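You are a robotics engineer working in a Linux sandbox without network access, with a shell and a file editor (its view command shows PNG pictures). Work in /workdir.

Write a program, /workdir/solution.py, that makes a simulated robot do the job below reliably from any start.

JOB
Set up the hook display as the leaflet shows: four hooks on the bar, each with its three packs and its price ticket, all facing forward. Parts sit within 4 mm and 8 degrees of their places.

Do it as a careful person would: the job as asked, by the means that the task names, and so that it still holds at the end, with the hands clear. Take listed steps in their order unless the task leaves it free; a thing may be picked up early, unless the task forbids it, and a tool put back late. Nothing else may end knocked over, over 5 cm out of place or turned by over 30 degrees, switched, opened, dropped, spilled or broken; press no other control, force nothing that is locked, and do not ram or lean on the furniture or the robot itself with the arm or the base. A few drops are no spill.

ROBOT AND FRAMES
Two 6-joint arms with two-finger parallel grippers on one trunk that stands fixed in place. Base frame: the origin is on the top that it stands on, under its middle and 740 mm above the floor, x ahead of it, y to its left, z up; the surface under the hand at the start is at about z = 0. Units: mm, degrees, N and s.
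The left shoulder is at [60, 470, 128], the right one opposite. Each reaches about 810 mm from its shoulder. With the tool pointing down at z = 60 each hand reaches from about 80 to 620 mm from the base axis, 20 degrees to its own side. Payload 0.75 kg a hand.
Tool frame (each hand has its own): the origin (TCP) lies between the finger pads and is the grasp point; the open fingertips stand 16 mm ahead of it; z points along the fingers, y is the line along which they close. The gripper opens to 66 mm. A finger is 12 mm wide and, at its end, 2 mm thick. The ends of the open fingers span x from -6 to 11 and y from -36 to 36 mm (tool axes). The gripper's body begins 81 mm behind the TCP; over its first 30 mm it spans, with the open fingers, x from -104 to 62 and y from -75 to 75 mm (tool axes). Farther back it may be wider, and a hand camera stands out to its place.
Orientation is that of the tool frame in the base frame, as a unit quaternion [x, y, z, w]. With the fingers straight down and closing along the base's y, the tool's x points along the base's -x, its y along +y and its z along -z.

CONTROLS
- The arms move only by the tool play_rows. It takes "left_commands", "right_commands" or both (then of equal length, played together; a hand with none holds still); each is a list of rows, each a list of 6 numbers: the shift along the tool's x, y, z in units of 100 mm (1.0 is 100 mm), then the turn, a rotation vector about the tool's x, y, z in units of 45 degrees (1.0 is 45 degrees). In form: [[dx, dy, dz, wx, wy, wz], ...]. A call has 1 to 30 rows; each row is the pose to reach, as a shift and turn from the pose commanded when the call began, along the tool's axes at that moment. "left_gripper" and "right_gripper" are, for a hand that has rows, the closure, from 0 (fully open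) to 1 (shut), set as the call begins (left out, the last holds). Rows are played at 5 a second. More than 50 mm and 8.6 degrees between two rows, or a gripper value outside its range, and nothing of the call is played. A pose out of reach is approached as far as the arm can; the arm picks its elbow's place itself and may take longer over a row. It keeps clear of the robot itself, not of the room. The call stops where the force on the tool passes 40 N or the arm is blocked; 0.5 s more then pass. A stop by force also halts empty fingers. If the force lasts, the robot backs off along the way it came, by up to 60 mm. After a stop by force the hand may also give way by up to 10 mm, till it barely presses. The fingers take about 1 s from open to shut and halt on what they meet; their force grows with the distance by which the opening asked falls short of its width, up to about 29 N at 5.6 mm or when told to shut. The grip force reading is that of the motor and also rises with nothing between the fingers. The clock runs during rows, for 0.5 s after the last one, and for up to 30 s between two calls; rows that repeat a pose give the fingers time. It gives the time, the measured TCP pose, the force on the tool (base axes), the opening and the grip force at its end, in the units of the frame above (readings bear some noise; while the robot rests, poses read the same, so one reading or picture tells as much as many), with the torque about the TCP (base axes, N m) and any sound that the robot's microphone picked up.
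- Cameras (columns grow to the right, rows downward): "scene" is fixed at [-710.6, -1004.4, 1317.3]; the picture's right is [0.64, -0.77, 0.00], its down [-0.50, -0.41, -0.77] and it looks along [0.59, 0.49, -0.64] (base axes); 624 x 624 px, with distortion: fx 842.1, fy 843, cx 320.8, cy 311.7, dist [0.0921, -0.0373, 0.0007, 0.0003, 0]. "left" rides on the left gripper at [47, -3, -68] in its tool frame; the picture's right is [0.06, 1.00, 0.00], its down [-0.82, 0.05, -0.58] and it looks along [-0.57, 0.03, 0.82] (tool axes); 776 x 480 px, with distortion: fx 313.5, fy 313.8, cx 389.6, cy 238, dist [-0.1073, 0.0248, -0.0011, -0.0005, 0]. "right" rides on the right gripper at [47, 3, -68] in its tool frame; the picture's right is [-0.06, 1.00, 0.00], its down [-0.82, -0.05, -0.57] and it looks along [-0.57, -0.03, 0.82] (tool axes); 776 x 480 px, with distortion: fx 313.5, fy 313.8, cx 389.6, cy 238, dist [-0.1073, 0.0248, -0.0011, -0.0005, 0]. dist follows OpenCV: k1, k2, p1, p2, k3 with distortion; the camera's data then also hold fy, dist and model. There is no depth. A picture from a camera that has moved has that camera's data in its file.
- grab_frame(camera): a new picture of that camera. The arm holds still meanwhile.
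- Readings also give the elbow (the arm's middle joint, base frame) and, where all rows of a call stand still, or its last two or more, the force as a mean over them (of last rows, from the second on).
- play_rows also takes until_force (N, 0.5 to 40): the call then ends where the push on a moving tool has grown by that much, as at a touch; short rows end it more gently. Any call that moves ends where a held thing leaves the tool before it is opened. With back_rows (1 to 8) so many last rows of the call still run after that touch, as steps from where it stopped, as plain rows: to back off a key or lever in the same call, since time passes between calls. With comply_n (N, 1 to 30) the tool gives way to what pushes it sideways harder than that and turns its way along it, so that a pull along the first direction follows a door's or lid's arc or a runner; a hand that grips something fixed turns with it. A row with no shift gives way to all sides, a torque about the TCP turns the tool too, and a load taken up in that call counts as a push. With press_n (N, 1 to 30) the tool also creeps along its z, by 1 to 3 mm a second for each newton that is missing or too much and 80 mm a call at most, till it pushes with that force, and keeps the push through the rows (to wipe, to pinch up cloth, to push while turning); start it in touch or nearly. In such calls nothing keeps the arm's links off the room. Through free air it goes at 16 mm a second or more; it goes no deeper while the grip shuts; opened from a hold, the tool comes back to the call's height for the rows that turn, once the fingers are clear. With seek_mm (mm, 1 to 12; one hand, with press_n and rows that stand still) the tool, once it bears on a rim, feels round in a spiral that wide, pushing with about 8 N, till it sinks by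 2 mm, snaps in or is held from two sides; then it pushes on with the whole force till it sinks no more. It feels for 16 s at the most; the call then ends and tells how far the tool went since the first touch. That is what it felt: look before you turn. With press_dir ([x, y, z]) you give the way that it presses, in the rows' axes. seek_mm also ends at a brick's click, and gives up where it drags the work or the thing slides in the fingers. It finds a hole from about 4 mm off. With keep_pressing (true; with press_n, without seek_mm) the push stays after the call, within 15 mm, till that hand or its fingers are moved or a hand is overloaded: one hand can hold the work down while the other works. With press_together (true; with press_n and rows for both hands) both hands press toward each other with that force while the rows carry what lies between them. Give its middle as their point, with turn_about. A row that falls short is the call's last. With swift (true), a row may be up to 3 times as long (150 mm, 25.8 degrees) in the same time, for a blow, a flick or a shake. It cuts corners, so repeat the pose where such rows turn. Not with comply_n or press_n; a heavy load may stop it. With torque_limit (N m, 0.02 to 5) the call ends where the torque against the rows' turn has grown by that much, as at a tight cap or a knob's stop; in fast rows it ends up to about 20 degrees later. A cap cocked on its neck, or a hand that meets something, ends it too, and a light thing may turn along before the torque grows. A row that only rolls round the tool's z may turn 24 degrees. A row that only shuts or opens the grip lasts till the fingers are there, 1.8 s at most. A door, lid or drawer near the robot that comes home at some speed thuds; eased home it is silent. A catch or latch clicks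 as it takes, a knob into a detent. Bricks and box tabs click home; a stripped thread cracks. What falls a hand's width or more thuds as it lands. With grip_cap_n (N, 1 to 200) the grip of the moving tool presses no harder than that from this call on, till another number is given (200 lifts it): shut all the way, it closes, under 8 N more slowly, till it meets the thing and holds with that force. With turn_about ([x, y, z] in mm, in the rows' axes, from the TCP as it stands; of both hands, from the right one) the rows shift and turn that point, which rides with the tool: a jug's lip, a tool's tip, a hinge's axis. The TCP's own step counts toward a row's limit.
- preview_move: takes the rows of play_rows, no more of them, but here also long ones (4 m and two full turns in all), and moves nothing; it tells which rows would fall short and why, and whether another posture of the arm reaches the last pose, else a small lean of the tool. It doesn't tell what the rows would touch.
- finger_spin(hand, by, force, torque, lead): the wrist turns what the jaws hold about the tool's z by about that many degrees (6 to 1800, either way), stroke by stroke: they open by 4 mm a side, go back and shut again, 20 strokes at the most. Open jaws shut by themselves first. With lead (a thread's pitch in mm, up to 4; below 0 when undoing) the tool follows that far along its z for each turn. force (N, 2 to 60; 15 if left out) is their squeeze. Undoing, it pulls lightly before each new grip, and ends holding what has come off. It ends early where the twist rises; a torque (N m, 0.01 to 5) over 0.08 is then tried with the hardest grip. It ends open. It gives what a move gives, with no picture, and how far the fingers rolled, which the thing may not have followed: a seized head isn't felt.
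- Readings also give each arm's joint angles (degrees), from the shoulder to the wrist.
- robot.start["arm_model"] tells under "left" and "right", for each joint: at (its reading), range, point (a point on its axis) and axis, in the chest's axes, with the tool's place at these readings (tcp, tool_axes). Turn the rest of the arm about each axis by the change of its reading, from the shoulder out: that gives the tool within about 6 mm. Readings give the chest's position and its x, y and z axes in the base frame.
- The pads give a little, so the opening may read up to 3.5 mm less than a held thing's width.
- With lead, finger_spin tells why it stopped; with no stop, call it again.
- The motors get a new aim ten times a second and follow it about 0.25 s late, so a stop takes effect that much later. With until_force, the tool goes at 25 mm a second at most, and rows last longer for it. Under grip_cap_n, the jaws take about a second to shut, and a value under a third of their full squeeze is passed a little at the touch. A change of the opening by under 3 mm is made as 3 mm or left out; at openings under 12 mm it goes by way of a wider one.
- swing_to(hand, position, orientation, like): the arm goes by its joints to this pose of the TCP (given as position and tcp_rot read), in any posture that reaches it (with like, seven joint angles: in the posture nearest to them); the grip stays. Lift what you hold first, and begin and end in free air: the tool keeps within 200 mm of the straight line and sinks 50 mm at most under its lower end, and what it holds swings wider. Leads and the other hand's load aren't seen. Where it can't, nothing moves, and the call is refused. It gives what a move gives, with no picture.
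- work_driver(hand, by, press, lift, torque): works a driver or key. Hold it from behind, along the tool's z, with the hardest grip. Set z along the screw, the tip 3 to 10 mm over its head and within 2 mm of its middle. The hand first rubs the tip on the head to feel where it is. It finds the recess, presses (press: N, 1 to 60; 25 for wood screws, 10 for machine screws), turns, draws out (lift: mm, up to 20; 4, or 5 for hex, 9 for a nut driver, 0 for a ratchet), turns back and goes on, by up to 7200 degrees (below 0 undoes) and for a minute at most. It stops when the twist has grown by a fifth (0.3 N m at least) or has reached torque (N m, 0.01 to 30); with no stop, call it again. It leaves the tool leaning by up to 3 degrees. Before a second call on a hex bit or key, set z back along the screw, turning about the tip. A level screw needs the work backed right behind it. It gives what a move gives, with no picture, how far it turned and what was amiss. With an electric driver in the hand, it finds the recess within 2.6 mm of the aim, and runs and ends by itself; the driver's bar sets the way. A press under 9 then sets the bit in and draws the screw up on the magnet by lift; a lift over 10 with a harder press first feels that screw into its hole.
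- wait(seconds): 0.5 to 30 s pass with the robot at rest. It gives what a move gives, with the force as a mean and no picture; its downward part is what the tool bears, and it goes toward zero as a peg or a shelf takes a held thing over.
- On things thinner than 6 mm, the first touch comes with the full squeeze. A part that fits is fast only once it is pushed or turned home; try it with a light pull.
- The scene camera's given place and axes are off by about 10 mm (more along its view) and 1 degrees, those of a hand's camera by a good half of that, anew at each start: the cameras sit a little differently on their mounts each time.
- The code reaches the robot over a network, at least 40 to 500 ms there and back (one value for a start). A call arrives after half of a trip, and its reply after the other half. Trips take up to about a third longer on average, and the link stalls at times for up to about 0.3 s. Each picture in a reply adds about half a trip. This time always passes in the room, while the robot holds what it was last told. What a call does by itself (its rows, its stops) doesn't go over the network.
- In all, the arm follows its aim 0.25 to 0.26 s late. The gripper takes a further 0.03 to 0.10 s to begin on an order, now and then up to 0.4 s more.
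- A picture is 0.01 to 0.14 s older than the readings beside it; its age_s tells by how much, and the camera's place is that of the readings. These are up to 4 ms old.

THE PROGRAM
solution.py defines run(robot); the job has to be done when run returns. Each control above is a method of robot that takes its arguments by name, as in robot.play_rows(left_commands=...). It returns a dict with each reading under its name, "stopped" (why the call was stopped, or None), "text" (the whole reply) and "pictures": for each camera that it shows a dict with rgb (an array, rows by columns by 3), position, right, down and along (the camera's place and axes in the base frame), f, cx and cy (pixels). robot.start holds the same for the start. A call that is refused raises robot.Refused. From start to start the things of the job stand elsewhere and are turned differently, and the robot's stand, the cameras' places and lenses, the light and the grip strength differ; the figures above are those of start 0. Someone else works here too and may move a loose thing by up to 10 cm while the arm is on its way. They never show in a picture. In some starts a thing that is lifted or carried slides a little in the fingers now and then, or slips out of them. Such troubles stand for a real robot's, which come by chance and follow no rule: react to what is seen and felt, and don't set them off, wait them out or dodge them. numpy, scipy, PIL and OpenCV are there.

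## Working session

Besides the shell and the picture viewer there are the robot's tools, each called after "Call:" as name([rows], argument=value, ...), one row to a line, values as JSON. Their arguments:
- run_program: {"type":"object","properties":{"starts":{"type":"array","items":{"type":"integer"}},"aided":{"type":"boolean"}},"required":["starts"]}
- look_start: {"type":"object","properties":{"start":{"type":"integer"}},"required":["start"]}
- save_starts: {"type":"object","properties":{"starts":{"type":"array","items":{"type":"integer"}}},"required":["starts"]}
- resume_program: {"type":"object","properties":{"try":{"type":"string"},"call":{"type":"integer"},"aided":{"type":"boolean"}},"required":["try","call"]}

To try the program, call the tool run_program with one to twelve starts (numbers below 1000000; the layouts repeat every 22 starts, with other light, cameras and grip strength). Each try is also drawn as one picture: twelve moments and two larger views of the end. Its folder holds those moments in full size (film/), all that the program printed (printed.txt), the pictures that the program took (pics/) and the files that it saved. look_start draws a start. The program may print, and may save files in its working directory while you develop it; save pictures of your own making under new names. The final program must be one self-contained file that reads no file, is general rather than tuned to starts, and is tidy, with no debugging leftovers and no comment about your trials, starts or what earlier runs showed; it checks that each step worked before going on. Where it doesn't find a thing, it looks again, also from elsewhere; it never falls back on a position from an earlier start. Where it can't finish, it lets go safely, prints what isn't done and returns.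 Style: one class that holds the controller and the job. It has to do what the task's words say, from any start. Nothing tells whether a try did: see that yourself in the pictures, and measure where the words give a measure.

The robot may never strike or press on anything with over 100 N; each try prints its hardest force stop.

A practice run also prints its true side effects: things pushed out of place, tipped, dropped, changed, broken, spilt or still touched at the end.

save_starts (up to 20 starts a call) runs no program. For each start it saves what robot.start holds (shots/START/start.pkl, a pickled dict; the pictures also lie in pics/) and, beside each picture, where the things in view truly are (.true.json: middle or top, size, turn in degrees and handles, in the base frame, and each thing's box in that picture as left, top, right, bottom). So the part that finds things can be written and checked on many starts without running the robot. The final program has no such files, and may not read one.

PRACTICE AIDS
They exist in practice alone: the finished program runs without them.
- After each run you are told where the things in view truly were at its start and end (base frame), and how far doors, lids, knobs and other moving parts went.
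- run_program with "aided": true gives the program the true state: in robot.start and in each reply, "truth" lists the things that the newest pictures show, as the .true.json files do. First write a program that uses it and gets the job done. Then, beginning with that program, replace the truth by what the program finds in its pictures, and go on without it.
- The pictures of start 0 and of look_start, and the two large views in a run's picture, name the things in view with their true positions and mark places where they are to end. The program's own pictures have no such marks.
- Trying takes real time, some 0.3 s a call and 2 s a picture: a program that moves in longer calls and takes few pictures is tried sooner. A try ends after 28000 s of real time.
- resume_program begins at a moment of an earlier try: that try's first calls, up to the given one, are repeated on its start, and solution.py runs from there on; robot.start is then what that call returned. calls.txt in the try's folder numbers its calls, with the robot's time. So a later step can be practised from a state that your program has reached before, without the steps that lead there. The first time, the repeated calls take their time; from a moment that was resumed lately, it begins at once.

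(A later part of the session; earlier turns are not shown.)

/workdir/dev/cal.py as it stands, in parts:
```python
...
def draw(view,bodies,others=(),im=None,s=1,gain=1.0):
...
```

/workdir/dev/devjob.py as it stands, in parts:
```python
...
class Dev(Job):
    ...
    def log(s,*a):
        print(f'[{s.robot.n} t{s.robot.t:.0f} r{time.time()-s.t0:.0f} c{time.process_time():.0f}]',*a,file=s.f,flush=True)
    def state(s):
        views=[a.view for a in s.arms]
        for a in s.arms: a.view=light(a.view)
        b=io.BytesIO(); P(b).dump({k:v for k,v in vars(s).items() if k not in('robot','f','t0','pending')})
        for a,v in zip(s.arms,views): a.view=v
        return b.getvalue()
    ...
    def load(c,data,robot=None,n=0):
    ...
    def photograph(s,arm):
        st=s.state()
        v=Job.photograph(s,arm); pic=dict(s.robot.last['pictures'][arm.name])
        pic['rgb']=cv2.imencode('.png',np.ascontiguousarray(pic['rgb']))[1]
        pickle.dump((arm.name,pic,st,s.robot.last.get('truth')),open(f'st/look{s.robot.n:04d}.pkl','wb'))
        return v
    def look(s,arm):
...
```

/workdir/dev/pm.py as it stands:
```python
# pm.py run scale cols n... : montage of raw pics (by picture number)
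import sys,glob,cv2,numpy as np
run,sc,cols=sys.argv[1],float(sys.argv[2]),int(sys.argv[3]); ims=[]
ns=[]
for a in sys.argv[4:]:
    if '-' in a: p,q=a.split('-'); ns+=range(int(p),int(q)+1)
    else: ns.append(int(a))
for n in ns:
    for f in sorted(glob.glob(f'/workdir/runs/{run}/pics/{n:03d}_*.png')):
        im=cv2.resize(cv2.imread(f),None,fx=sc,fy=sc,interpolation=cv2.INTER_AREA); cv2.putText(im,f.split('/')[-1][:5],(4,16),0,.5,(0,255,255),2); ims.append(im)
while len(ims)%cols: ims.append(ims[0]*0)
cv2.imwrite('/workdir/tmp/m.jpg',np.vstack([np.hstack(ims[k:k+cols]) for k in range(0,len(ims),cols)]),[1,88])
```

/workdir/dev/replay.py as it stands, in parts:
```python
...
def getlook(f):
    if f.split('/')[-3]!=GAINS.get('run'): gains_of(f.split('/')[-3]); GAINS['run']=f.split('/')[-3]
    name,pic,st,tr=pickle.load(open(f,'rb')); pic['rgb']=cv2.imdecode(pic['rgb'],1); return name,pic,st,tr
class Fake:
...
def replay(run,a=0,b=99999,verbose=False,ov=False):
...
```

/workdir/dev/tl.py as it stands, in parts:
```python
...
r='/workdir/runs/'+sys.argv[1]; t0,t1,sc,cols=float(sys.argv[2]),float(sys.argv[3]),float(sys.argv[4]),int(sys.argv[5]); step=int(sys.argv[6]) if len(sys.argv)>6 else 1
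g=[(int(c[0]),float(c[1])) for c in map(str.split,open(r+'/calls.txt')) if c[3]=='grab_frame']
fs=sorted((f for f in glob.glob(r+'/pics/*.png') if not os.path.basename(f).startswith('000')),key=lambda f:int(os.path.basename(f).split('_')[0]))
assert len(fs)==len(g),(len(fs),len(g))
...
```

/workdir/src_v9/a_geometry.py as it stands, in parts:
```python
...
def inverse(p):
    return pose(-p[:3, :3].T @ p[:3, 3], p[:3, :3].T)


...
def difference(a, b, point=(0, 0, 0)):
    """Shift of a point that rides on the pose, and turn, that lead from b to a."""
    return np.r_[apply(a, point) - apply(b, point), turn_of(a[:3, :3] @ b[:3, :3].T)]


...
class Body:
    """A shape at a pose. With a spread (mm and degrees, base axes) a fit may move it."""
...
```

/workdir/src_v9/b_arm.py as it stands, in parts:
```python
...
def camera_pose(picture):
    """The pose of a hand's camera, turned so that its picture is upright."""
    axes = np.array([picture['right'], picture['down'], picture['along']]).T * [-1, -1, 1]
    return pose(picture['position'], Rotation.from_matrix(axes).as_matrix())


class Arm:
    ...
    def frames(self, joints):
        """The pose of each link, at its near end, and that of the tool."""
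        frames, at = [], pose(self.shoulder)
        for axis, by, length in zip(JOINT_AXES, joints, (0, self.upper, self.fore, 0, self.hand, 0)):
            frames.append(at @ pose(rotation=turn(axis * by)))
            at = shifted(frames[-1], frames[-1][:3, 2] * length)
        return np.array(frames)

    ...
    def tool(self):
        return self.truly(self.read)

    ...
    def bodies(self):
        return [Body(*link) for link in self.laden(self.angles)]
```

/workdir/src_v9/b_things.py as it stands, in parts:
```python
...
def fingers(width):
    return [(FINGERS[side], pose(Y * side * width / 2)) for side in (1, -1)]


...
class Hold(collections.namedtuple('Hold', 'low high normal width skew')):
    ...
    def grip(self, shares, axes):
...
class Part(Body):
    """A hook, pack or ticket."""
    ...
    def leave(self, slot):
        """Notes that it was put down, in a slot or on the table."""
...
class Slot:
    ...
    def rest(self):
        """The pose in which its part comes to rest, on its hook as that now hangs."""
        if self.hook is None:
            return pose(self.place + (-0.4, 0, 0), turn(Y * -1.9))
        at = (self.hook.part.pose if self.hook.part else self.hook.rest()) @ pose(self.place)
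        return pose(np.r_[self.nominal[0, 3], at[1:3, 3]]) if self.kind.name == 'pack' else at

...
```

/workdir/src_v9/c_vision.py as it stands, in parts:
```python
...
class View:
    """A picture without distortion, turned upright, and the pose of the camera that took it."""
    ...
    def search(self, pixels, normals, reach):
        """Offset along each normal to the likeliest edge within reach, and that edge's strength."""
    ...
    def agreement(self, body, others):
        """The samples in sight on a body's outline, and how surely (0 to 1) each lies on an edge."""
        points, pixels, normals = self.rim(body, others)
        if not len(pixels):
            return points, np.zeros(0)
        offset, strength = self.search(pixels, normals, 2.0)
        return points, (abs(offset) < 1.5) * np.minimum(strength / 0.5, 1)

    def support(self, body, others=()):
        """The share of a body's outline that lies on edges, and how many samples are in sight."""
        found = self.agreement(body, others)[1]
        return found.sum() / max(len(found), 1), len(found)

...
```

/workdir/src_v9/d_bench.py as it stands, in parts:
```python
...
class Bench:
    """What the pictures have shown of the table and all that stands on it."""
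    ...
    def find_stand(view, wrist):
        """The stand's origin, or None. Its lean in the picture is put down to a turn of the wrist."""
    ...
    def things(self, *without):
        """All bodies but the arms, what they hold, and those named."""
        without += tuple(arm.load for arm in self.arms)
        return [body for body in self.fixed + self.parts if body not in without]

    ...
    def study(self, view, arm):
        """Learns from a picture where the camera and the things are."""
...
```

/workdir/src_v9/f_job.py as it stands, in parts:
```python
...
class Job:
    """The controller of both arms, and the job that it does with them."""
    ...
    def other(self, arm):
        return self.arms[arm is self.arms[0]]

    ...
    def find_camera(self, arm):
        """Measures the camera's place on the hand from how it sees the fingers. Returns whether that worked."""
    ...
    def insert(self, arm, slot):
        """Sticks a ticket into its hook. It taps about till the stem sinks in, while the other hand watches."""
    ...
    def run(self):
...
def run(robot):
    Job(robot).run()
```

```bash
cd /workdir && cat > dev/zoom.py <<'E'
# zoom.py run cam x y z half t0 t1 step cols: upright crops about a point -> tmp/m.jpg
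import sys,glob,json,cv2,numpy as np,os
r='/workdir/runs/'+sys.argv[1]; cam=sys.argv[2]; c=np.array(list(map(float,sys.argv[3:6]))); half,t0,t1=map(float,sys.argv[6:9]); step,cols=map(int,sys.argv[9:11])
g=[(int(k[0]),float(k[1])) for k in map(str.split,open(r+'/calls.txt')) if k[3]=='grab_frame']
fs=sorted((f for f in glob.glob(r+'/pics/*.png') if not os.path.basename(f).startswith('000')),key=lambda f:int(os.path.basename(f).split('_')[0]))
ims=[]; N=1500//cols
for (k,t),f in [x for x in zip(g[-len(fs):],fs) if t0<=x[0][1]<=t1 and cam in x[1]][::step]:
    p=json.load(open(f[:-3]+'json')); R=np.array([p['right'],p['down'],p['along']]); e=np.array(p['position'])
    w=(c-e)/np.linalg.norm(c-e); a=np.cross(w,[0,0,1]); a/=np.linalg.norm(a); u=np.cross(w,a)
    G=np.stack(np.meshgrid(np.linspace(-half,half,N),np.linspace(-half,half,N)),-1)
    P=(c+G[...,:1]*a+G[...,1:]*u-e)@R.T; q=P[...,:2]/np.maximum(P[...,2:],1); r2=(q**2).sum(-1,keepdims=True)
    q=q*(1+p['dist'][0]*r2+p['dist'][1]*r2**2)*p['f']+[p['cx'],p['cy']]
    im=cv2.remap(cv2.imread(f),q.astype(np.float32),None,cv2.INTER_CUBIC); im=np.clip(255*(im/255.)**.7,0,255).astype(np.uint8)
    cv2.putText(im,f'{os.path.basename(f)[:-4]} c{k} t{t:.0f}',(4,12),0,.4,(0,0,255),1); ims.append(im)
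print(len(ims))
while len(ims)%cols: ims.append(ims[0]*0)
cv2.imwrite('/workdir/tmp/m.jpg',np.vstack([np.hstack(ims[k:k+cols]) for k in range(0,len(ims),cols)]),[1,88])
E
python dev/zoom.py 049_start149 right 435 20 240 60 1290 2700 4 6; cp tmp/m.jpg tmp/m2.jpg; python dev/pm.py 049_start149 0.65 3 775 804 839 1072 1399 1924
```

```text
18
```

View /workdir/tmp/m2.jpg

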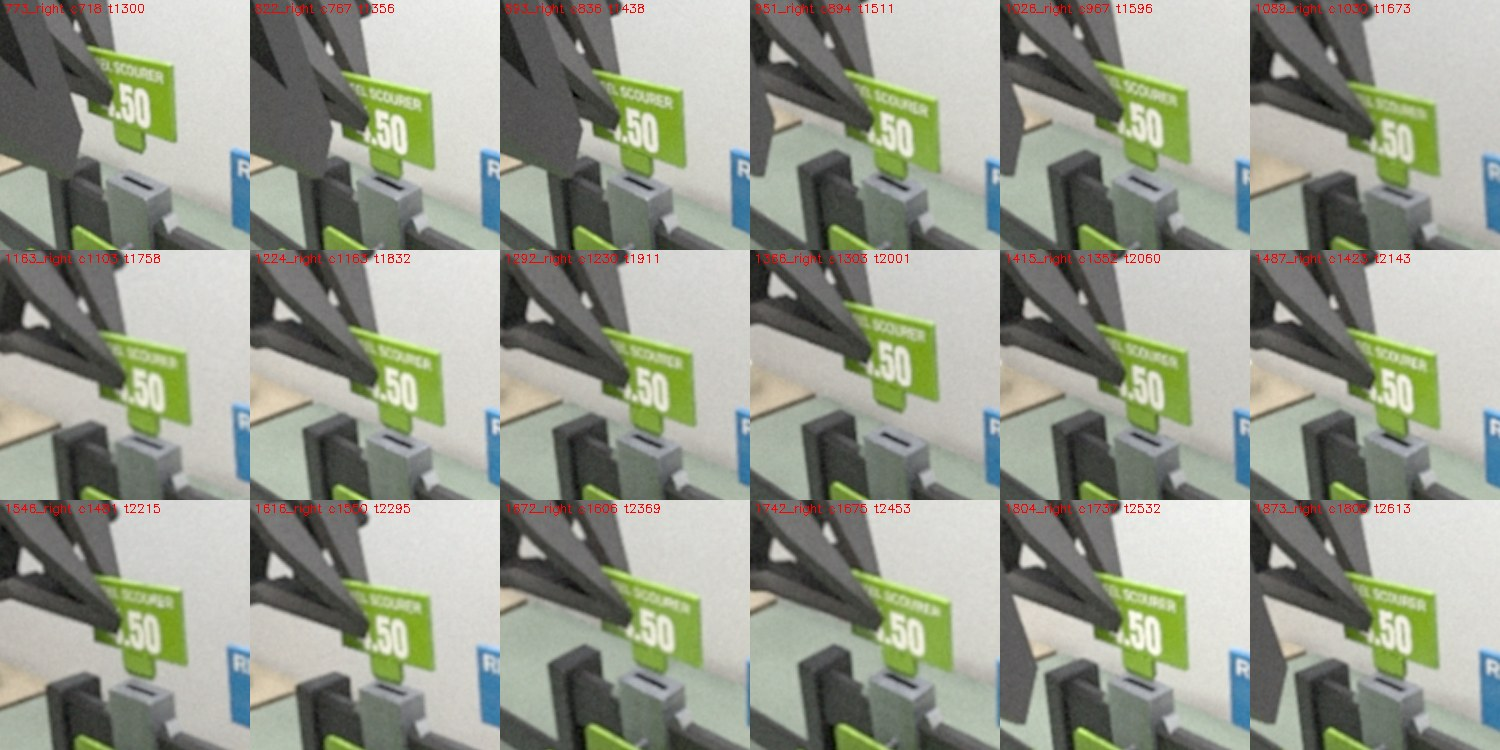

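View /workdir/tmp/m.jpg

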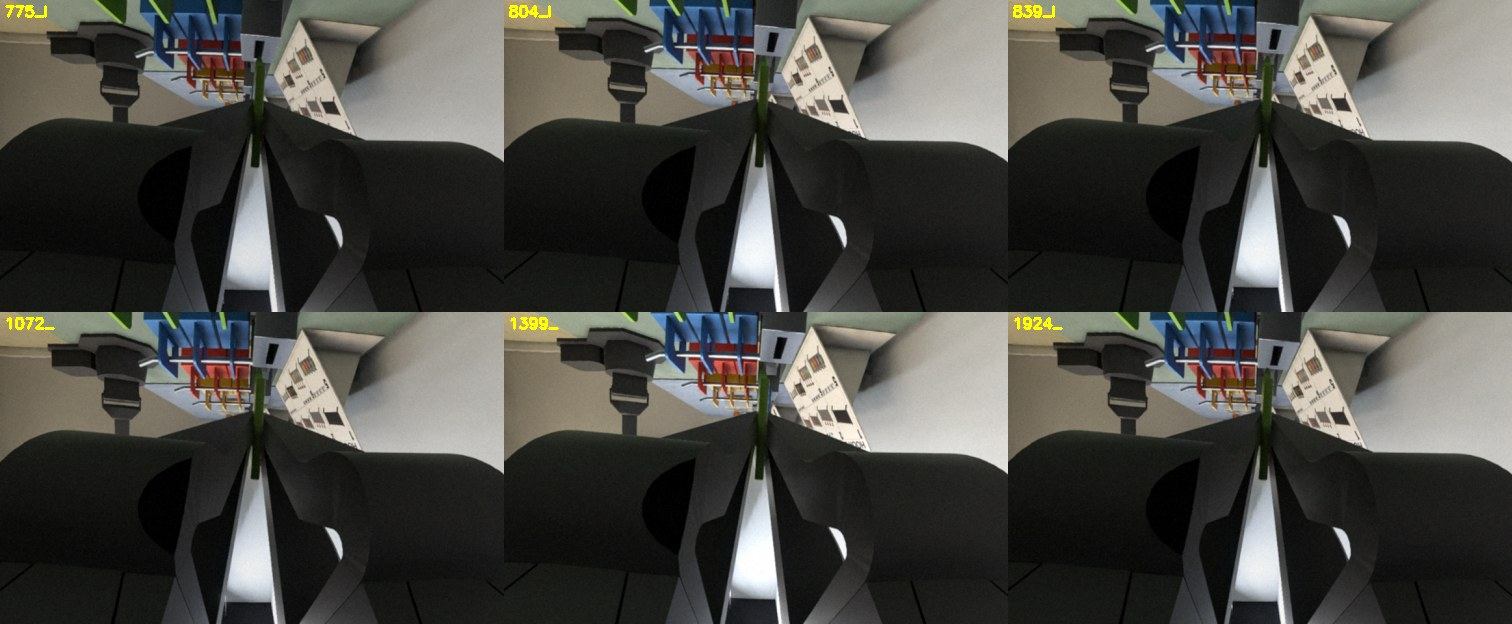

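Call:
save_starts(starts=[149,147,153,145,150])

```text
shots/149: start.pkl, pics/000_scene.true.json, pics/000_right.true.json, pics/000_left.true.json
shots/147: start.pkl, pics/000_scene.true.json, pics/000_right.true.json, pics/000_left.true.json
shots/153: start.pkl, pics/000_scene.true.json, pics/000_right.true.json, pics/000_left.true.json
shots/145: start.pkl, pics/000_scene.true.json, pics/000_right.true.json, pics/000_left.true.json
shots/150: start.pkl, pics/000_scene.true.json, pics/000_right.true.json, pics/000_left.true.json
```

```bash
cd /workdir && cat src/b_arm.py | sed -n 1,188p; cat dev/replay.py
```

```text
# ----------------------------------------------------------------------------------------- arms

class Estimate:
    """Unknown numbers that are learnt from linear measurements (a Kalman filter)."""

    def __init__(self, value, spread):
        self.value, self.doubt = np.array(value, float), np.diag(np.square(spread, dtype=float))

    def learn(self, slopes, measured, noise):
        gain = np.linalg.solve(slopes @ self.doubt @ slopes.T + noise, slopes @ self.doubt).T
        self.value = self.value + gain @ (measured - slopes @ self.value)
        self.doubt = self.doubt - gain @ slopes @ self.doubt


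def camera_pose(picture):
    """The pose of a hand's camera, turned so that its picture is upright."""
    axes = np.array([picture['right'], picture['down'], picture['along']]).T * [-1, -1, 1]
    return pose(picture['position'], Rotation.from_matrix(axes).as_matrix())


class Arm:
    """What is known of one arm: kinematics, errors of its readings, friction, camera and load.

    Its joints are waist, shoulder, elbow, forearm roll, wrist pitch and wrist roll.
    """

    def __init__(self, name, start):
        model = start['arm_model'][name]
        chest = np.array(start['chest position'])
        self.name = name
        self.shoulder, elbow, wrist = np.array(model['point'])[[1, 3, 5]] + chest
        self.side = np.sign(self.shoulder[1])
        self.upper, self.fore = np.linalg.norm(elbow - self.shoulder), np.linalg.norm(wrist - elbow)
        self.hand = np.linalg.norm(model['tcp'] + chest - wrist)
        self.note(start)
        crook = self.angles[1] - model['at'][1]
        self.limits = (np.array(model['range'], float)[[0, 1, 3, 4, 5, 6]] + [11, -11]
                       + np.array([0, crook, -crook, 0, 0, 0])[:, None])
        self.limits[1, 1] += 8
        self.limits[2, 0], self.limits[4, 0] = 15, 14
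        self.forget_errors()
        self.misses = np.inf  # pictures in a row that should have shown the stand, but did not
        self.lag = Estimate(np.r_[np.zeros(6), 0, 1, 0.5, 0.5, 0.2, 0, 0.28, 0.18, 0.4, 0.1, 0.1, 0.27,
                                  0, 0.44, 0, 0.1, 0, 0, np.zeros(6)],
                            np.repeat([0.15, 0.2, 0.08, 0.05, 0], 6))
        self.lose_aim()
        self.stated_mount = inverse(self.read) @ camera_pose(start['pictures'][name])
        self.mount = self.stated_mount
        self.gains = View(start['pictures'][name]).white_balance()
        self.parked = self.joints(pose((260, self.side * 480, 330), pointing(0, 10)))
        self.away = False  # from that parking place
        self.overviews = [pose((x, self.side * y, 330), pointing(self.side * heading, 8))
                          for x, y, heading in ((190, 210, -40), (160, 90, -15), (250, 330, -65))]
        self.view = None  # its latest picture
        self.load, self.grip = None, None  # the part that it holds, and how

    def note(self, reply):
        self.read = pose(reply[self.name + '_position'],
                         Rotation.from_quat(reply[self.name + '_tcp_rot']).as_matrix())
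        self.width = reply[self.name + '_gripper_width']

    def joints(self, tool):
        """Joint angles with the elbow up and the wrist bent down; out of reach, a straight arm."""
        wrist = tool[:3, 3] - tool[:3, 2] * self.hand - self.shoulder
        cosine = (wrist @ wrist - self.upper ** 2 - self.fore ** 2) / (2 * self.upper * self.fore)
        bend = math.acos(min(max(cosine, -1), 1))
        waist = math.atan2(wrist[1], wrist[0])
        lean = (math.atan2(math.hypot(wrist[0], wrist[1]), wrist[2])
                - math.atan2(self.fore * math.sin(bend), self.upper + self.fore * math.cos(bend)))
        cw, sw, cp, sp = math.cos(waist), math.sin(waist), math.cos(lean + bend), math.sin(lean + bend)
        local = np.array([[cp * cw, cp * sw, -sp], [-sw, cw, 0], [sp * cw, sp * sw, cp]]) @ tool[:3, :3]
        return np.degrees([waist, lean, bend, math.atan2(local[1, 2], local[0, 2]),
                           math.acos(min(max(local[2, 2], -1), 1)), math.atan2(local[2, 1], -local[2, 0])])

    def frames(self, joints):
        """The pose of each link, at its near end, and that of the tool."""
        frames, at = [], pose(self.shoulder)
        for axis, by, length in zip(JOINT_AXES, joints, (0, self.upper, self.fore, 0, self.hand, 0)):
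            frames.append(at @ pose(rotation=turn(axis * by)))
            at = shifted(frames[-1], frames[-1][:3, 2] * length)
        return np.array(frames)

    def slack(self, joints):
        """Degrees to the nearest end of a joint's range."""
        return min((joints - self.limits[:, 0]).min(), (self.limits[:, 1] - joints).min())

    def levers(self, joints):
        """How the tool moves for a degree of each joint, and a measure of each joint's load."""
        frames = self.frames(joints)
        points, axes = frames[:, :3, 3], np.einsum('kij,kj->ki', frames[:, :3, :3], JOINT_AXES)
        masses = np.array([(points[1] + points[2]) / 2, (points[2] + points[4]) / 2, (points[4] + points[5]) / 2])
        carried = np.array([[1, 1, 1], [1, 1, 1], [0, 1, 1], [0, 0, 1], [0, 0, 1], [0, 0, 0]])
        moments = np.cross(carried @ masses - carried.sum(1)[:, None] * points, -Z)
        return (np.vstack([np.radians(np.cross(axes, points[5] - points)).T, axes.T]),
                (moments * axes).sum(1) / [800, 800, 400, 100, 100, 100])

    def error_slopes(self, read):
        """How joint offsets, sag, and offsets of tool and base would move the tool."""
        levers, loads = self.levers(self.joints(read))
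        return np.hstack([levers, (levers * loads)[:, [1, 2, 4]], np.kron(np.eye(2), read[:3, :3]),
                          leverage(read[:3, 3] - self.shoulder)])

    def error(self, read):
        joints, rest = self.residue
        fading = np.exp(-np.sum((self.joints(read) - joints) ** 2) / (2 * 35 ** 2))
        return self.error_slopes(read) @ self.errors.value + rest * fading

    def truly(self, read):
        return nudged(read, self.error(read), read[:3, 3])

    def reading_for(self, tool):
        read = tool
        for _ in range(3):
            read = nudged(tool, -self.error(read), tool[:3, 3])
        return read

    @property
    def tool(self):
        return self.truly(self.read)

    @property
    def angles(self):
        return self.joints(self.read)

    def forget_errors(self):
        self.errors = Estimate(np.zeros(21), [1, 1, 1.5, 3, 3, 3, 0.5, 0.5, 0.5,
                                              3, 3, 3, 0.6, 0.6, 0.6, 7, 7, 3, 0.3, 0.3, 0.3])
        self.residue, self.misses = (np.zeros(6), np.zeros(6)), 0

    def calibrate(self, tool, doubt):
        """Learns from the tool's true pose, as a picture showed it."""
        slopes, measured = self.error_slopes(self.read), difference(tool, self.read)
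        self.errors.learn(slopes, measured, 4 * doubt + np.diag([0.8] * 3 + [0.15] * 3) ** 2)
        self.residue = self.angles, measured - slopes @ self.errors.value

    def lag_slopes(self, joints, ways):
        """Terms of the angle between each joint and its command after a move these ways: offset,
        sag, friction, and friction under load."""
        loads = self.levers(joints)[1]
        return np.hstack([np.diag(term) for term in (np.ones(6), loads, -ways, -ways * abs(loads))])

    def command(self, joints, ways):
        """The pose to command so that the joints, in spite of sag and friction, get there."""
        return self.frames(joints - self.lag_slopes(joints, ways) @ self.lag.value[:-6])[5]

    def learn_lag(self, ways):
        """Learns those terms from where a move ended, and the error of the commanded pose as tracked here."""
        joints = self.angles
        levers, surprise = self.levers(joints)[0], difference(self.command(joints, ways), self.aim)
        slopes = np.hstack([levers @ self.lag_slopes(joints, ways), leverage(self.read[:3, 3] - self.aim_pivot)])
        rounding = np.diag([0.3] * 3 + [0.06] * 3) ** 2
        stray = levers.T @ np.linalg.solve(levers @ levers.T + 20 * rounding, surprise)
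        noise = np.where(ways != 0, 0.18, 0.8) ** 2 * (1 + (stray / 0.5) ** 2)
        self.lag.doubt[:6, :6] += np.eye(6) * 0.02 ** 2
        self.lag.learn(slopes, slopes @ self.lag.value + surprise, levers * noise @ levers.T + rounding)
        self.aim = nudged(self.aim, self.lag.value[-6:], self.aim_pivot)
        self.lag.value[-6:] = 0

    def lose_aim(self):
        """Guesses the commanded pose anew, as at the start or after a call was cut short."""
        self.aim_pivot = self.read[:3, 3]
        self.lag.doubt[-6:], self.lag.doubt[:, -6:] = 0, 0
        self.lag.doubt[-6:, -6:] = np.diag([4, 4, 5, 0.7, 0.7, 0.5]) ** 2
        self.aim = self.command(self.angles, np.zeros(6))

    def reach(self, tool, slack=-1.0):
        """The joint readings that bring the tool truly to a pose, or None."""
        joints = self.joints(self.reading_for(tool))
        return joints if self.slack(joints) >= slack else None

    def links(self, tool, width):
        """The shapes of the fingers and of the hand, then of the four links behind it, with their poses."""
        return hand(tool, width) + list(zip((WRIST, CUFF, FOREARM, UPPER_ARM), self.frames(self.joints(tool))[4:0:-1]))

    def laden(self, joints):
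        """The same at some joint readings, with the fingers as they are now, led by the load."""
        tool = self.truly(self.frames(joints)[5])
        load = [(self.load.shape, tool @ inverse(self.grip.tool))] if self.load else []
        return load + self.links(tool, self.width)

    def riders(self):
        """What the camera sees of its own hand, with poses in the camera's frame."""
        return [(shape, inverse(self.mount) @ at) for shape, at in fingers(self.width) + [(YOKE, np.eye(4))]]

    def bodies(self):
        return [Body(*link) for link in self.laden(self.angles)]
# replay.py run [from] [to] [-v] [-o]: runs the perception on saved looks in sequence
from devjob import *
import glob,json,re
def looks(run): return sorted(glob.glob(f'runs/{run}/st/look*.pkl'))
def getlook(f):
    if f.split('/')[-3]!=GAINS.get('run'): gains_of(f.split('/')[-3]); GAINS['run']=f.split('/')[-3]
    name,pic,st,tr=pickle.load(open(f,'rb')); pic['rgb']=cv2.imdecode(pic['rgb'],1); return name,pic,st,tr
class Fake:
    n=0;t=0;last={}
    def grab_frame(s,camera): return {'pictures':{camera:s.pic}}
def truth0(run):
    s=int(run.split('start')[1])%22
    return pickle.load(open(f'shots/{s}/start.pkl','rb')),[t for t in json.load(open(f'shots/{s}/pics/000_scene.true.json'))]
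def alltruth(run):
    T=[]
    for f in looks(run):
        for t in pickle.load(open(f,'rb'))[3] or []:
            if not any(np.linalg.norm(np.subtract(t['centre'],u['centre']))<3 for u in T): T.append(t)
    return T
NAMES={'scourer pack':'green pack','rim block pack':'blue pack','lint sheet pack':'red pack','display hook':'hook'}
def compare(B,T,all=False):
    g=[t for t in T if t['name']=='green price ticket']
    off=np.array([g[0]['centre'][0]+23,g[0]['centre'][1]+413,0])-B.origin
    for p in B.parts:
        t=min(T,key=lambda t:np.linalg.norm(t['centre']-p.middle-off)); d=p.middle+off-t['centre']; y=wrap(bearing(p.pose[:3,0])-90-t['yaw'])
        if p.kind.colour=='yellow' and np.linalg.norm(d)>20: bad=p.unsure
        else: bad=np.linalg.norm(d[:2])>5 or abs(d[2])>6 or (abs(y)>5 and p.pose[2,2]>.9) or p.unsure or p.pose[2,2]<.997
        if bad or all: print('  ',p.kind,p.middle,'rest',B.rest_of(p),'front %.1f near %.0f doubt %.2f'%(p.front,p.nearest,p.doubt_left),'|',t['name'],d,round(y),t.get('tilt'))
def replay(run,a=0,b=99999,verbose=False,ov=False):
    j=None; t0=time.process_time(); done=None;k=0
    for f in looks(run):
        n=int(f[-8:-4])
        if not a<=n<=b: continue
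        name,pic,st,tr=getlook(f); s=Dev.load(st,None,n)
        if s.bench is None: last=(name,pic); continue
        if j is None:
            j=s; j.robot=Fake(); j.f=sys.stdout if verbose else open(os.devnull,'w'); j.t0=time.time()
            if a==0: j.bench=Bench(j.bench.origin,j.arms,j.dice)
        for x,y in zip(j.arms,s.arms): x.read,x.width=y.read,y.width
        j.robot.pic=pic; j.robot.n=n; j.robot.last={'pictures':{name:pic}}; k+=1
        arm=j.arms[name=='right']
        if ov or verbose:
            j.photograph=lambda arm:Job.photograph(j,arm); os.chdir('tmp'); os.makedirs('ov',exist_ok=True); j.look(arm); os.chdir('..')
        else: j.photograph=lambda arm:Job.photograph(j,arm); Job.look(j,arm)
        if done is None and not j.bench.missing() and not any(p.unsure for p in j.bench.parts): done=k
    print(run,'looks',k,'done after',done,'cpu %.0f'%(time.process_time()-t0),'missing',list(map(str,j.bench.missing())))
    return j
if __name__=='__main__':
    A=[x for x in sys.argv[1:] if x[0]!='-']
    j=replay(A[0],*map(int,A[1:]),verbose='-v' in sys.argv)
    compare(j.bench,alltruth(A[0]),'-a' in sys.argv)
    print('  ',[(n,b.pose[:2,3]-j.bench.origin[:2],round(bearing(b.pose[:3,0]),1).item(),j.bench.leeway[n][:2]) for n,b in j.bench.fixtures.items()])
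```

```bash
cd /workdir && cat > dev/passive.py <<'E'
# passive replay of an unlogged run's pictures
from devjob import *
import glob,json,replay
def pics(run):
    r='/workdir/runs/'+run
    g=[(int(k[0]),float(k[1])) for k in map(str.split,open(r+'/calls.txt')) if k[3]=='grab_frame']
    fs=sorted((f for f in glob.glob(r+'/pics/*.png') if not os.path.basename(f).startswith('000')),key=lambda f:int(os.path.basename(f).split('_')[0]))
    return [(c,t,f) for (c,t),f in zip(g,fs)]
def feed(j,f,width=None):
    p=json.load(open(f[:-3]+'json')); p['rgb']=cv2.imread(f)[...,::-1]; j.robot.pic=p
    arm=j.arms['right' in os.path.basename(f)]
    if width is None:
        v=View(p,arm.gains); v.pose=arm.mount; v.riders=[]
        def sc(w):
            tips=[Body(*x) for x in fingers(w)]; return sum(v.agreement(t,tips)[1].mean() for t in tips)
        width=max((2.6,66,16,25,29,38,43,45,47,49,52,58),key=sc)
    arm.width=width
    return arm
def begin(run):
    R=replay.Fake(); R.start=pickle.load(open(f'/workdir/shots/{run.split("start")[1]}/start.pkl','rb'))
    j=Job(R); P=pics(run); k=0
    for a in j.arms:
        while not j.find_camera(feed(j,P[k][2],66)): k+=1
        k+=1
    arm=feed(j,P[k][2],66); v=j.photograph(arm); v.pose=arm.tool@arm.mount
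    j.bench=Bench(Bench.find_stand(v,arm.tool[:3,3]),j.arms,j.dice); j.bench.study(v,arm)
    print('origin',j.bench.origin,[difference(a.mount,a.stated_mount) for a in j.arms])
    return j,P[k+1:]
def fill(j,steps=4):
    B=j.bench; B.parts=[]
    for st in B.steps[:steps]:
        for s in st:
            p=Part(s.kind,s.rest()); p.leave(s); p.doubt_left=0; p.front=3; B.parts.append(p)
def locate(j,arm):
    v=j.photograph(arm); v.pose=arm.tool@arm.mount; B=j.bench; bodies=B.things()
    for o in j.arms: bodies+=o.bodies()[-2:] if o is arm else o.bodies()
    v.sight=v.support(B.stand,bodies)[1]; p0=v.pose
    B.locate(v,arm,bodies); v.jump=difference(v.pose,p0,inverse(arm.mount)[:3,3]); v.sup=v.support(B.stand,bodies)
    return v
E
cat > tmp/p149.py <<'E'
import sys; sys.path.insert(0,'/workdir/dev')
from passive import *
j,P=begin('049_start149')
for c,t,f in P[:14]: j.look(feed(j,f,66))
j.bench.parts=[]
ims=[]
for c,t,f in P[14:]:
    if t>1120 and not j.bench.parts: fill(j)
    if t<1120 and c%3: continue
    if t>1420: break
    arm=feed(j,f)
    if t<1120: j.other(arm).read=j.other(arm).frames(j.other(arm).parked)[5]
    if c==715:
        d=Dev.__new__(Dev); vars(d).update(vars(j)); open('tmp/p149.pkl','wb').write(d.state())
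    v=locate(j,arm)
    if t>1215: 
        print(c,t,arm.name,arm.width,'sight',v.sight,v.located,v.jump,np.round(v.sup,2), np.sqrt(np.diag(v.doubt)) if v.located else '')
        if t>1290 and arm.name=='left' and len(ims)<4: ims.append(draw(v,j.bench.things(),gain=1.6))
cv2.imwrite('tmp/m.jpg',np.vstack([np.hstack(ims[:2]),np.hstack(ims[2:])]))
E
python tmp/p149.py
```

```text
origin [ 434.5 -117.7   -0. ] [array([-9.6,  0.6,  0.2,  0.1,  0.1, -0.5]), array([-2.4,  1.5,  7.6,  0. , -0.6,  0.5])]
670 1217.6 right 2.6 sight 265 True [-0.7  0.5  2.5  0.2 -0.1 -0.1] [  0.9 259. ] [0.2 0.4 0.6 0.2 0.1 0. ]
673 1223.7 left 66 sight 199 True [-0.2 -0.2 -0.4 -0.  -0.   0. ] [  0.7 206. ] [0.7 0.3 0.7 0.1 0.3 0.1]
675 1226.5 right 2.6 sight 243 True [ 1.2  0.5 -0.7 -0.1  0.1  0.2] [  0.6 260. ] [0.2 0.4 0.7 0.2 0.1 0. ]
676 1227.2 left 66 sight 206 True [ 0.1 -0.  -0.  -0.  -0.1 -0. ] [  0.7 205. ] [0.7 0.3 0.7 0.1 0.2 0.1]
684 1236.7 right 2.6 sight 240 True [-0.   0.2 -0.9 -0.1  0.1 -0. ] [  0.8 237. ] [0.2 0.3 0.5 0.2 0.2 0.1]
685 1237.5 left 66 sight 205 True [-0.1  0.  -0.1 -0.  -0.1 -0. ] [  0.7 205. ] [0.7 0.3 0.7 0.1 0.2 0.1]
688 1241.9 right 25 sight 492 True [-0.  -1.  -0.3  0.   0.1  0. ] [  0.7 491. ] [0.2 0.4 0.5 0.1 0.1 0. ]
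692 1254.0 right 66 sight 0 True [-0.4  0.3  0.6  0.   0.  -0. ] [0. 0.] [0.7 0.8 0.4 0.3 0.3 0.1]
695 1257.3 right 25 sight 0 True [ 0.   0.  -0.3  0.  -0.  -0. ] [0. 0.] [0.4 0.4 0.3 0.2 0.2 0.1]
699 1262.1 right 2.6 sight 0 True [-0.3  0.2  0.2 -0.  -0.  -0. ] [0. 0.] [0.3 0.3 0.3 0.2 0.3 0.1]
702 1269.7 right 2.6 sight 143 True [ 1.2 -0.4 -0.3  0.  -0.1  0. ] [  1. 148.] [0.6 0.2 0.6 0.  0.1 0.1]
704 1274.6 left 66 sight 274 True [-0.8  0.   1.   0.   0.   0.1] [  0.8 274. ] [1.  0.7 0.6 0.1 0.1 0.1]
707 1278.5 left 25 sight 350 True [-0.4 -1.6  0.6  0.1  0.   0.2] [  0.9 355. ] [0.9 0.5 0.5 0.  0.1 0.1]
712 1285.1 left 2.6 sight 318 True [-0.1 -0.6 -0.1  0.   0.   0.1] [  0.9 317. ] [0.8 0.4 0.4 0.  0.1 0.1]
715 1293.9 left 2.6 sight 97 True [ 0.   0.1  0.   0.  -0.  -0.1] [ 0.8 97. ] [0.5 1.5 0.8 0.3 0.3 0.1]
718 1299.9 right 66 sight 295 True [-0.2 -0.7 -0.2  0.  -0.1  0.1] [  0.8 294. ] [0.3 0.2 0.3 0.  0.1 0.1]
720 1302.5 left 2.6 sight 52 False [0. 0. 0. 0. 0. 0.] [ 0.7 52. ] 
721 1303.1 right 66 sight 294 True [-0.  -0.1 -0.1  0.  -0.   0. ] [  0.8 294. ] [0.3 0.2 0.3 0.  0.1 0.1]
736 1320.6 left 2.6 sight 46 False [0. 0. 0. 0. 0. 0.] [ 0.6 46. ] 
737 1321.2 right 66 sight 294 True [-0.1 -0.1  0.   0.  -0.   0. ] [  0.8 294. ] [0.3 0.2 0.3 0.  0.1 0.1]
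749 1335.6 left 2.6 sight 45 False [0. 0. 0. 0. 0. 0.] [ 0.5 45. ] 
750 1336.3 right 66 sight 294 True [-0.1  0.   0.  -0.  -0.   0. ] [  0.8 294. ] [0.3 0.2 0.3 0.  0.1 0.1]
766 1355.7 left 2.6 sight 45 False [0. 0. 0. 0. 0. 0.] [ 0.6 45. ] 
767 1356.2 right 66 sight 294 True [-0. -0.  0.  0. -0.  0.] [  0.8 295. ] [0.3 0.2 0.3 0.  0.1 0.1]
783 1375.8 left 2.6 sight 49 False [0. 0. 0. 0. 0. 0.] [ 0.5 49. ] 
784 1376.5 right 66 sight 295 True [-0.  0. -0.  0.  0. -0.] [  0.8 295. ] [0.3 0.2 0.3 0.  0.1 0.1]
801 1396.8 left 2.6 sight 58 False [0. 0. 0. 0. 0. 0.] [ 0.6 58. ] 
802 1397.5 right 66 sight 293 True [ 0.1 -0.1  0.  -0.   0.  -0. ] [  0.8 294. ] [0.3 0.2 0.3 0.  0.1 0.1]
816 1414.9 left 2.6 sight 92 True [ 0.9  0.1 -0.  -0.   0.  -0.1] [ 0.6 52. ] [0.5 1.5 0.8 0.3 0.3 0.2]
817 1415.9 right 66 sight 294 True [-0. -0.  0. -0. -0.  0.] [  0.8 294. ] [0.3 0.2 0.3 0.  0.1 0.1]
```

View /workdir/tmp/m.jpg

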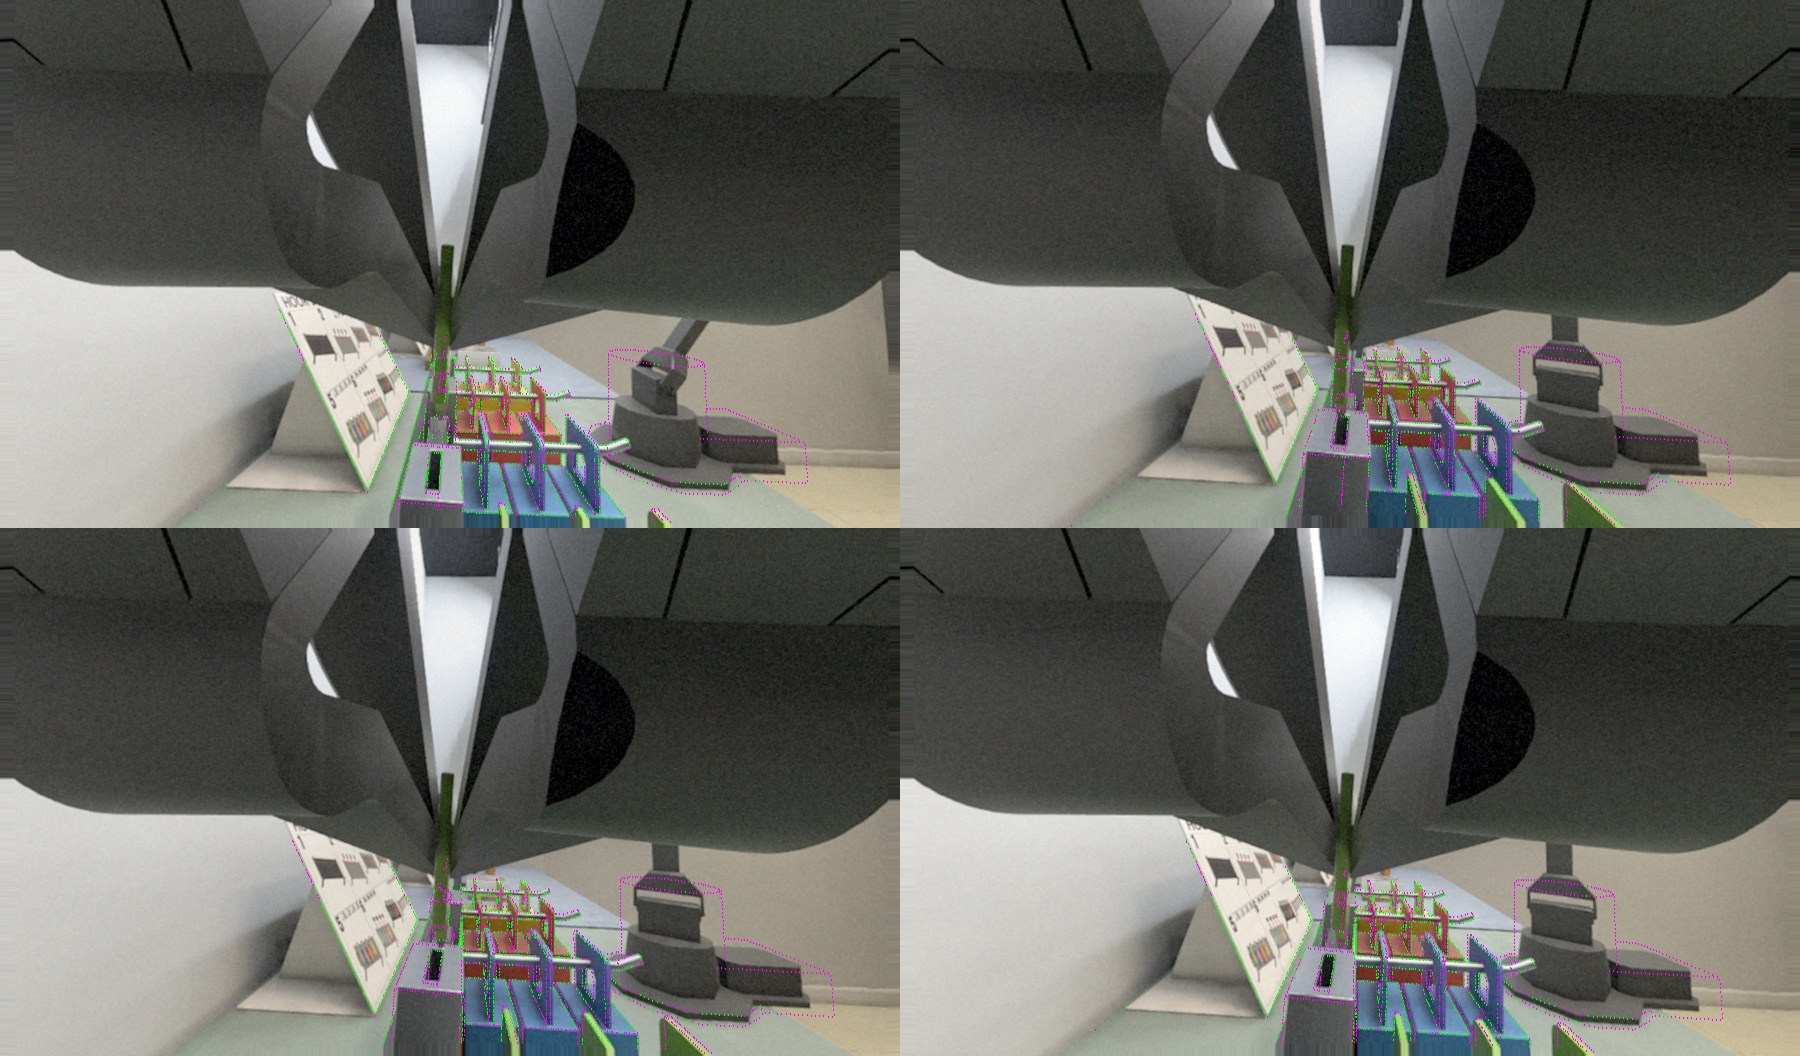

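```bash
cd /workdir && cat > dev/tk.py <<'E'
# tk.py k n : replays the looks of logged ticket insertions; error of the estimate when the stem is truly in the socket
from devjob import *
import replay,glob,re
def episodes():
    for r in sorted(glob.glob('runs/04[01]_start*')):
        cur=None
        for l in open(r+'/log.txt'):
            if l[0]!='[': continue
            n=int(l[1:].split()[0])
            m=re.search(r'MOVE (\w+) \w+ ticket .*-> (\w+ ticket)',l)
            if 'MOVE' in l or 'SETBACK' in l: cur=dict(run=r[5:],arm=m[1],slot=m[2],looks=[],taps=0) if m else None
            elif cur and 'watch=' in l: cur['looks']+=[cur['last'],n]
            elif cur and 'inhand=' in l: cur['last']=n
            elif cur and 'lower to' in l and '+9 ' in l: cur['taps']+=1
            elif cur and 'PUT' in l: yield cur; cur=None
def one(e):
    j=None; grips=[]; loc=''
    for n in e['looks']:
        name,pic,st,tr=replay.getlook(f'runs/{e["run"]}/st/look{n:04d}.pkl'); s=Dev.load(st,None,n)
        if j is None: j=s; j.robot=replay.Fake(); j.photograph=lambda arm:Job.photograph(j,arm)
        for x,y in zip(j.arms,s.arms): x.read,x.width=y.read,y.width
        H=j.arms[e['arm']=='right']; H.load.pose=H.tool@inverse(H.grip.tool)
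        j.robot.pic=pic; v=Job.look(j,j.arms[name=='right']); loc+=str(int(v.located))
        if name!=e['arm']: grips.append(H.grip.tool); loc+='' if H.load.seen==v.number else '?'
    slot=next(s for s in j.bench.slots if s.name==e['slot'])
    E=[difference(H.tool@inverse(g),slot.rest(),H.load.kind.point) for g in (grips[min(1,len(grips)-1)],grips[-1])]
    print(e['run'],e['arm'][0],e['slot'][:1],e['taps'],loc[-10:],*np.round(np.r_[E[0][:3],E[1]],1),flush=True)
if __name__=='__main__':
    for e in list(episodes())[int(sys.argv[1])::int(sys.argv[2])]: one(e)
E
cat > dev/tk.sh <<'E'
#!/bin/bash
cd /workdir; python dev/tk.py 0 2 > tmp/tk$1.a & python dev/tk.py 1 2 > tmp/tk$1.b; wait; sort tmp/tk$1.[ab] > tmp/tk$1.txt
python - <<F
import numpy as np; np.set_printoptions(precision=2,suppress=True)
L=[l.split() for l in open('tmp/tk$1.txt')]; A=np.array([l[5:] for l in L],float)
print(len(L),'taps',np.bincount([int(l[3]) for l in L])); print('mean',A.mean(0)); print('std ',A.std(0)); print('unlocated',sum('0' in l[4] for l in L),'unseen',sum('?' in l[4] for l in L))
for l,a in zip(L,A):
    if max(abs(a[[0,3]]))>1.5 or max(abs(a[[1,4]]))>2.3 or '?' in l[4]: print(*l)
F
E
chmod +x dev/tk.sh; time dev/tk.sh 0
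```

```text
90 taps [ 0 61 14  8  2  3  0  0  0  1  0  1]
mean [-0.14  0.04  1.77 -0.03  0.15  1.74 -1.84 -0.14  0.16]
std  [ 0.48  0.93  6.4   0.49  0.81  6.33 18.71  0.53  0.96]
unlocated 4 unseen 0
040_start110 l b 1 111111 -0.6 2.6 0.8 -0.1 1.3 1.5 0.0 -1.1 -0.1
041_start215 l g 3 010111 0.7 0.8 0.3 0.8 3.1 0.6 1.2 0.1 2.0
041_start216 l g 1 111111 -2.0 -0.3 61.3 -2.2 -2.2 60.9 -178.1 1.5 -7.0
041_start218 r r 1 111111 -0.1 -2.6 0.6 -0.1 0.2 -0.1 1.1 -0.4 0.5
real	3m25.459s
user	6m32.141s
sys	0m1.606s
```

```bash
cd /workdir && grep -n "^def \|^class \|    def " src/c_vision.py; sed -n '/^def fit/,/^def [a-g]/p' src/c_vision.py | head -130; sed -n '/^class Body/,/^class /p' src/a_geometry.py | head -40
```

```text
5:class View:
11:    def __init__(self, picture, gains=1):
41:    def white_balance(self):
50:    def gradients(self, image):
59:    def ridges(self, shrink):
78:    def ridge_score(self, pixels, normals, shrink):
88:    def eye(self):
91:    def project(self, points):
97:    def rays(self, pixels):
101:    def on_level(self, pixels, z):
105:    def surfaced(self, body):
110:    def read(self, image, pixels, outside=0):
117:    def hidden(self, points, bodies, own=None):
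134:    def edges(self, body, others=(), gap=3.0):
154:    def trace(self, body, index):
162:    def rim(self, body, others=(), gap=3.0):
167:    def search(self, pixels, normals, reach):
188:    def agreement(self, body, others):
196:    def support(self, body, others=()):
201:    def sees(self, body, points, normals, others, grazing=0.15):
212:    def rate(self, kind, poses, shrink, paint):
218:        def facing(points, normals):
221:        def placed(vectors, weight, n, m):
239:    def guesses(self, kind, pixels, rests, paint, dice, count=4000):
242:        def spun(poses, degrees):
275:    def silhouette(self, placed, grow=0):
297:def fit(views, bodies, others=(), reaches=(8, 5, 3, 2, 2), gap=3.0):
343:def hunt(view, item, bodies, others=(), tries=3):
def fit(views, bodies, others=(), reaches=(8, 5, 3, 2, 2), gap=3.0):
    """Moves the loosened views and bodies till the bodies' edges lie on those in the pictures."""
    loose = [item for item in (*views, *bodies) if item.spread is not None]
    slot = {id(item): slice(6 * k, 6 * k + 6) for k, item in enumerate(loose)}
    everything = list(bodies) + [b for b in others if b not in bodies]
    normal_matrix = np.zeros((6 * len(loose),) * 2)
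    for reach in reaches:
        matches = []
        for view, body in itertools.product(views, bodies):
            if view.spread is None and body.spread is None:
                continue
            index, outline = view.edges(body, everything, gap)
            if len(index) > 3:
                _, pixels, normals = view.trace(body, index)
                offset, strength = view.search(pixels, normals, reach)
                matches.append((view, body, body.shape.points[index], normals,
                                (pixels * normals).sum(1) + offset, strength * np.where(outline, 1, 0.7)))
        for scale in (0.6 * reach, 0.4 * reach, 0.3 * reach):
            normal_matrix = np.zeros((6 * len(loose),) * 2)
            pull = np.zeros(6 * len(loose))
            for item in loose:
                k = slot[id(item)]
                normal_matrix[k, k] = np.diag(item.spread ** -2.0)
                pull[k] = difference(item.anchor, item.pose, item.pivot) / item.spread ** 2
            for view, body, local, normals, found, strength in matches:
                points = apply(body.pose, local)
                pixels, depth = view.project(points)
                miss = found - (pixels * normals).sum(1)
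                weight = strength / (1 + (miss / scale) ** 2) ** 2 / (0.6 * reach) ** 2
                lean = -((pixels - view.centre) * normals).sum(1) / view.f
                slope = np.c_[normals, lean] @ view.pose[:3, :3].T * (view.f / np.maximum(depth, 10))[:, None]
                rows = [(slot[id(item)], sign * np.c_[slope, np.radians(
                            np.cross(points - apply(item.pose, item.pivot), slope))])
                        for item, sign in ((view, -1), (body, 1)) if item.spread is not None]
                for k, a in rows:
                    pull[k] += a.T @ (weight * miss)
                    for j, b in rows:
                        normal_matrix[k, j] += a.T @ (weight[:, None] * b)
            step = np.linalg.solve(normal_matrix, pull)
            for item in loose:
                item.pose = nudged(item.pose, step[slot[id(item)]], apply(item.pose, item.pivot))
    doubt = np.linalg.inv(normal_matrix)
    for item in loose:
        item.doubt = doubt[slot[id(item)], slot[id(item)]]


def hunt(view, item, bodies, others=(), tries=3):
    """Searches the spread of a loosened item (the view or one body) for the pose that the picture
    supports best, and leaves the item there. Returns that support."""
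    everything = list(bodies) + [b for b in others if b not in bodies]
    dice = np.random.default_rng(0)
    traces = [view.trace(b, view.edges(b, everything, 4.0)[0]) for b in bodies]
    points, pixels, normals = (np.vstack([t[k] for t in traces]) for k in range(3))
    if len(points) < 10:
        return 0.0
    keep = dice.permutation(len(points))[:260]
    points, pixels, normals = points[keep], pixels[keep], normals[keep]
    start, pivot = item.pose, apply(item.pose, item.pivot)
    sign = -0.1 if item is view else 0.1
    motion = np.array([(view.project(apply(nudged(np.eye(4), sign * e, pivot), points))[0] - pixels) * 10
                       for e in np.eye(6)])
    effect = np.einsum('kni,ni->kn', motion, normals)
    effect = effect @ effect.T / len(points)
    offset = difference(start, item.anchor, item.pivot)
    steps = np.vstack([np.zeros(6), dice.normal(size=(2500, 6)) * item.spread - offset])
    for shrink, blur in ((8, 7), (8, 4), (4, 3), (4, 2), (2, 1.2), (2, 0)):
        moved = pixels.astype(np.float32) + (steps @ motion.reshape(6, -1)).astype(np.float32).reshape(
            len(steps), -1, 2)
        score = view.ridge_score(moved, normals, shrink).mean(1)
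        score -= 0.003 * (((steps + offset) / item.spread) ** 2).sum(1)
        leaders = []
        for k in np.argsort(-score)[:400]:
            gaps = steps[k] - np.array(leaders).reshape(-1, 6)
            if (np.einsum('ni,ij,nj->n', gaps, effect, gaps) > (blur or 3) ** 2).all():
                leaders.append(steps[k])
                if len(leaders) == 20:
                    break
        steps = np.array(leaders)
        if blur:
            scatter = np.linalg.inv(np.diag(3 / item.spread ** 2) + 4 * effect / blur ** 2)
            jitter = dice.multivariate_normal(np.zeros(6), scatter, (len(steps), 70))
            steps = np.vstack([steps, (steps[:, None] + jitter).reshape(-1, 6)])
    held = [(x, x.spread) for x in (view, *bodies) if x is not item]
    for x, _ in held:
        x.spread = None
    results = []
    for step in steps[:tries]:
        item.pose = nudged(start, step, pivot)
        fit([view], bodies, others, (5, 3, 2, 2))
        found = np.array([view.support(b, everything) for b in bodies])
        total = found[:, 0] @ found[:, 1]
        stray = ((difference(item.pose, item.anchor, item.pivot) / item.spread) ** 2).sum()
        share = total / max(found[:, 1].sum(), 1)
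        results.append((total / (found[:, 1].sum() + 20) - 0.003 * stray, share, item.pose, item.doubt))
    for x, spread in held:
        x.spread = spread
    _, share, item.pose, item.doubt = max(results, key=lambda r: r[0])
    return share
class Body:
    """A shape at a pose. With a spread (mm and degrees, base axes) a fit may move it."""

    def __init__(self, shape, at):
        self.shape, self.pose = shape, at
        self.pivot = shape.middle
        self.anchor, self.spread = at, None

    @property
    def middle(self):
        return apply(self.pose, self.shape.middle)

    def loosen(self, spread, anchor=None):
        self.anchor = self.pose if anchor is None else anchor
        self.spread = np.array(spread, float)
        return self


class Room:
```

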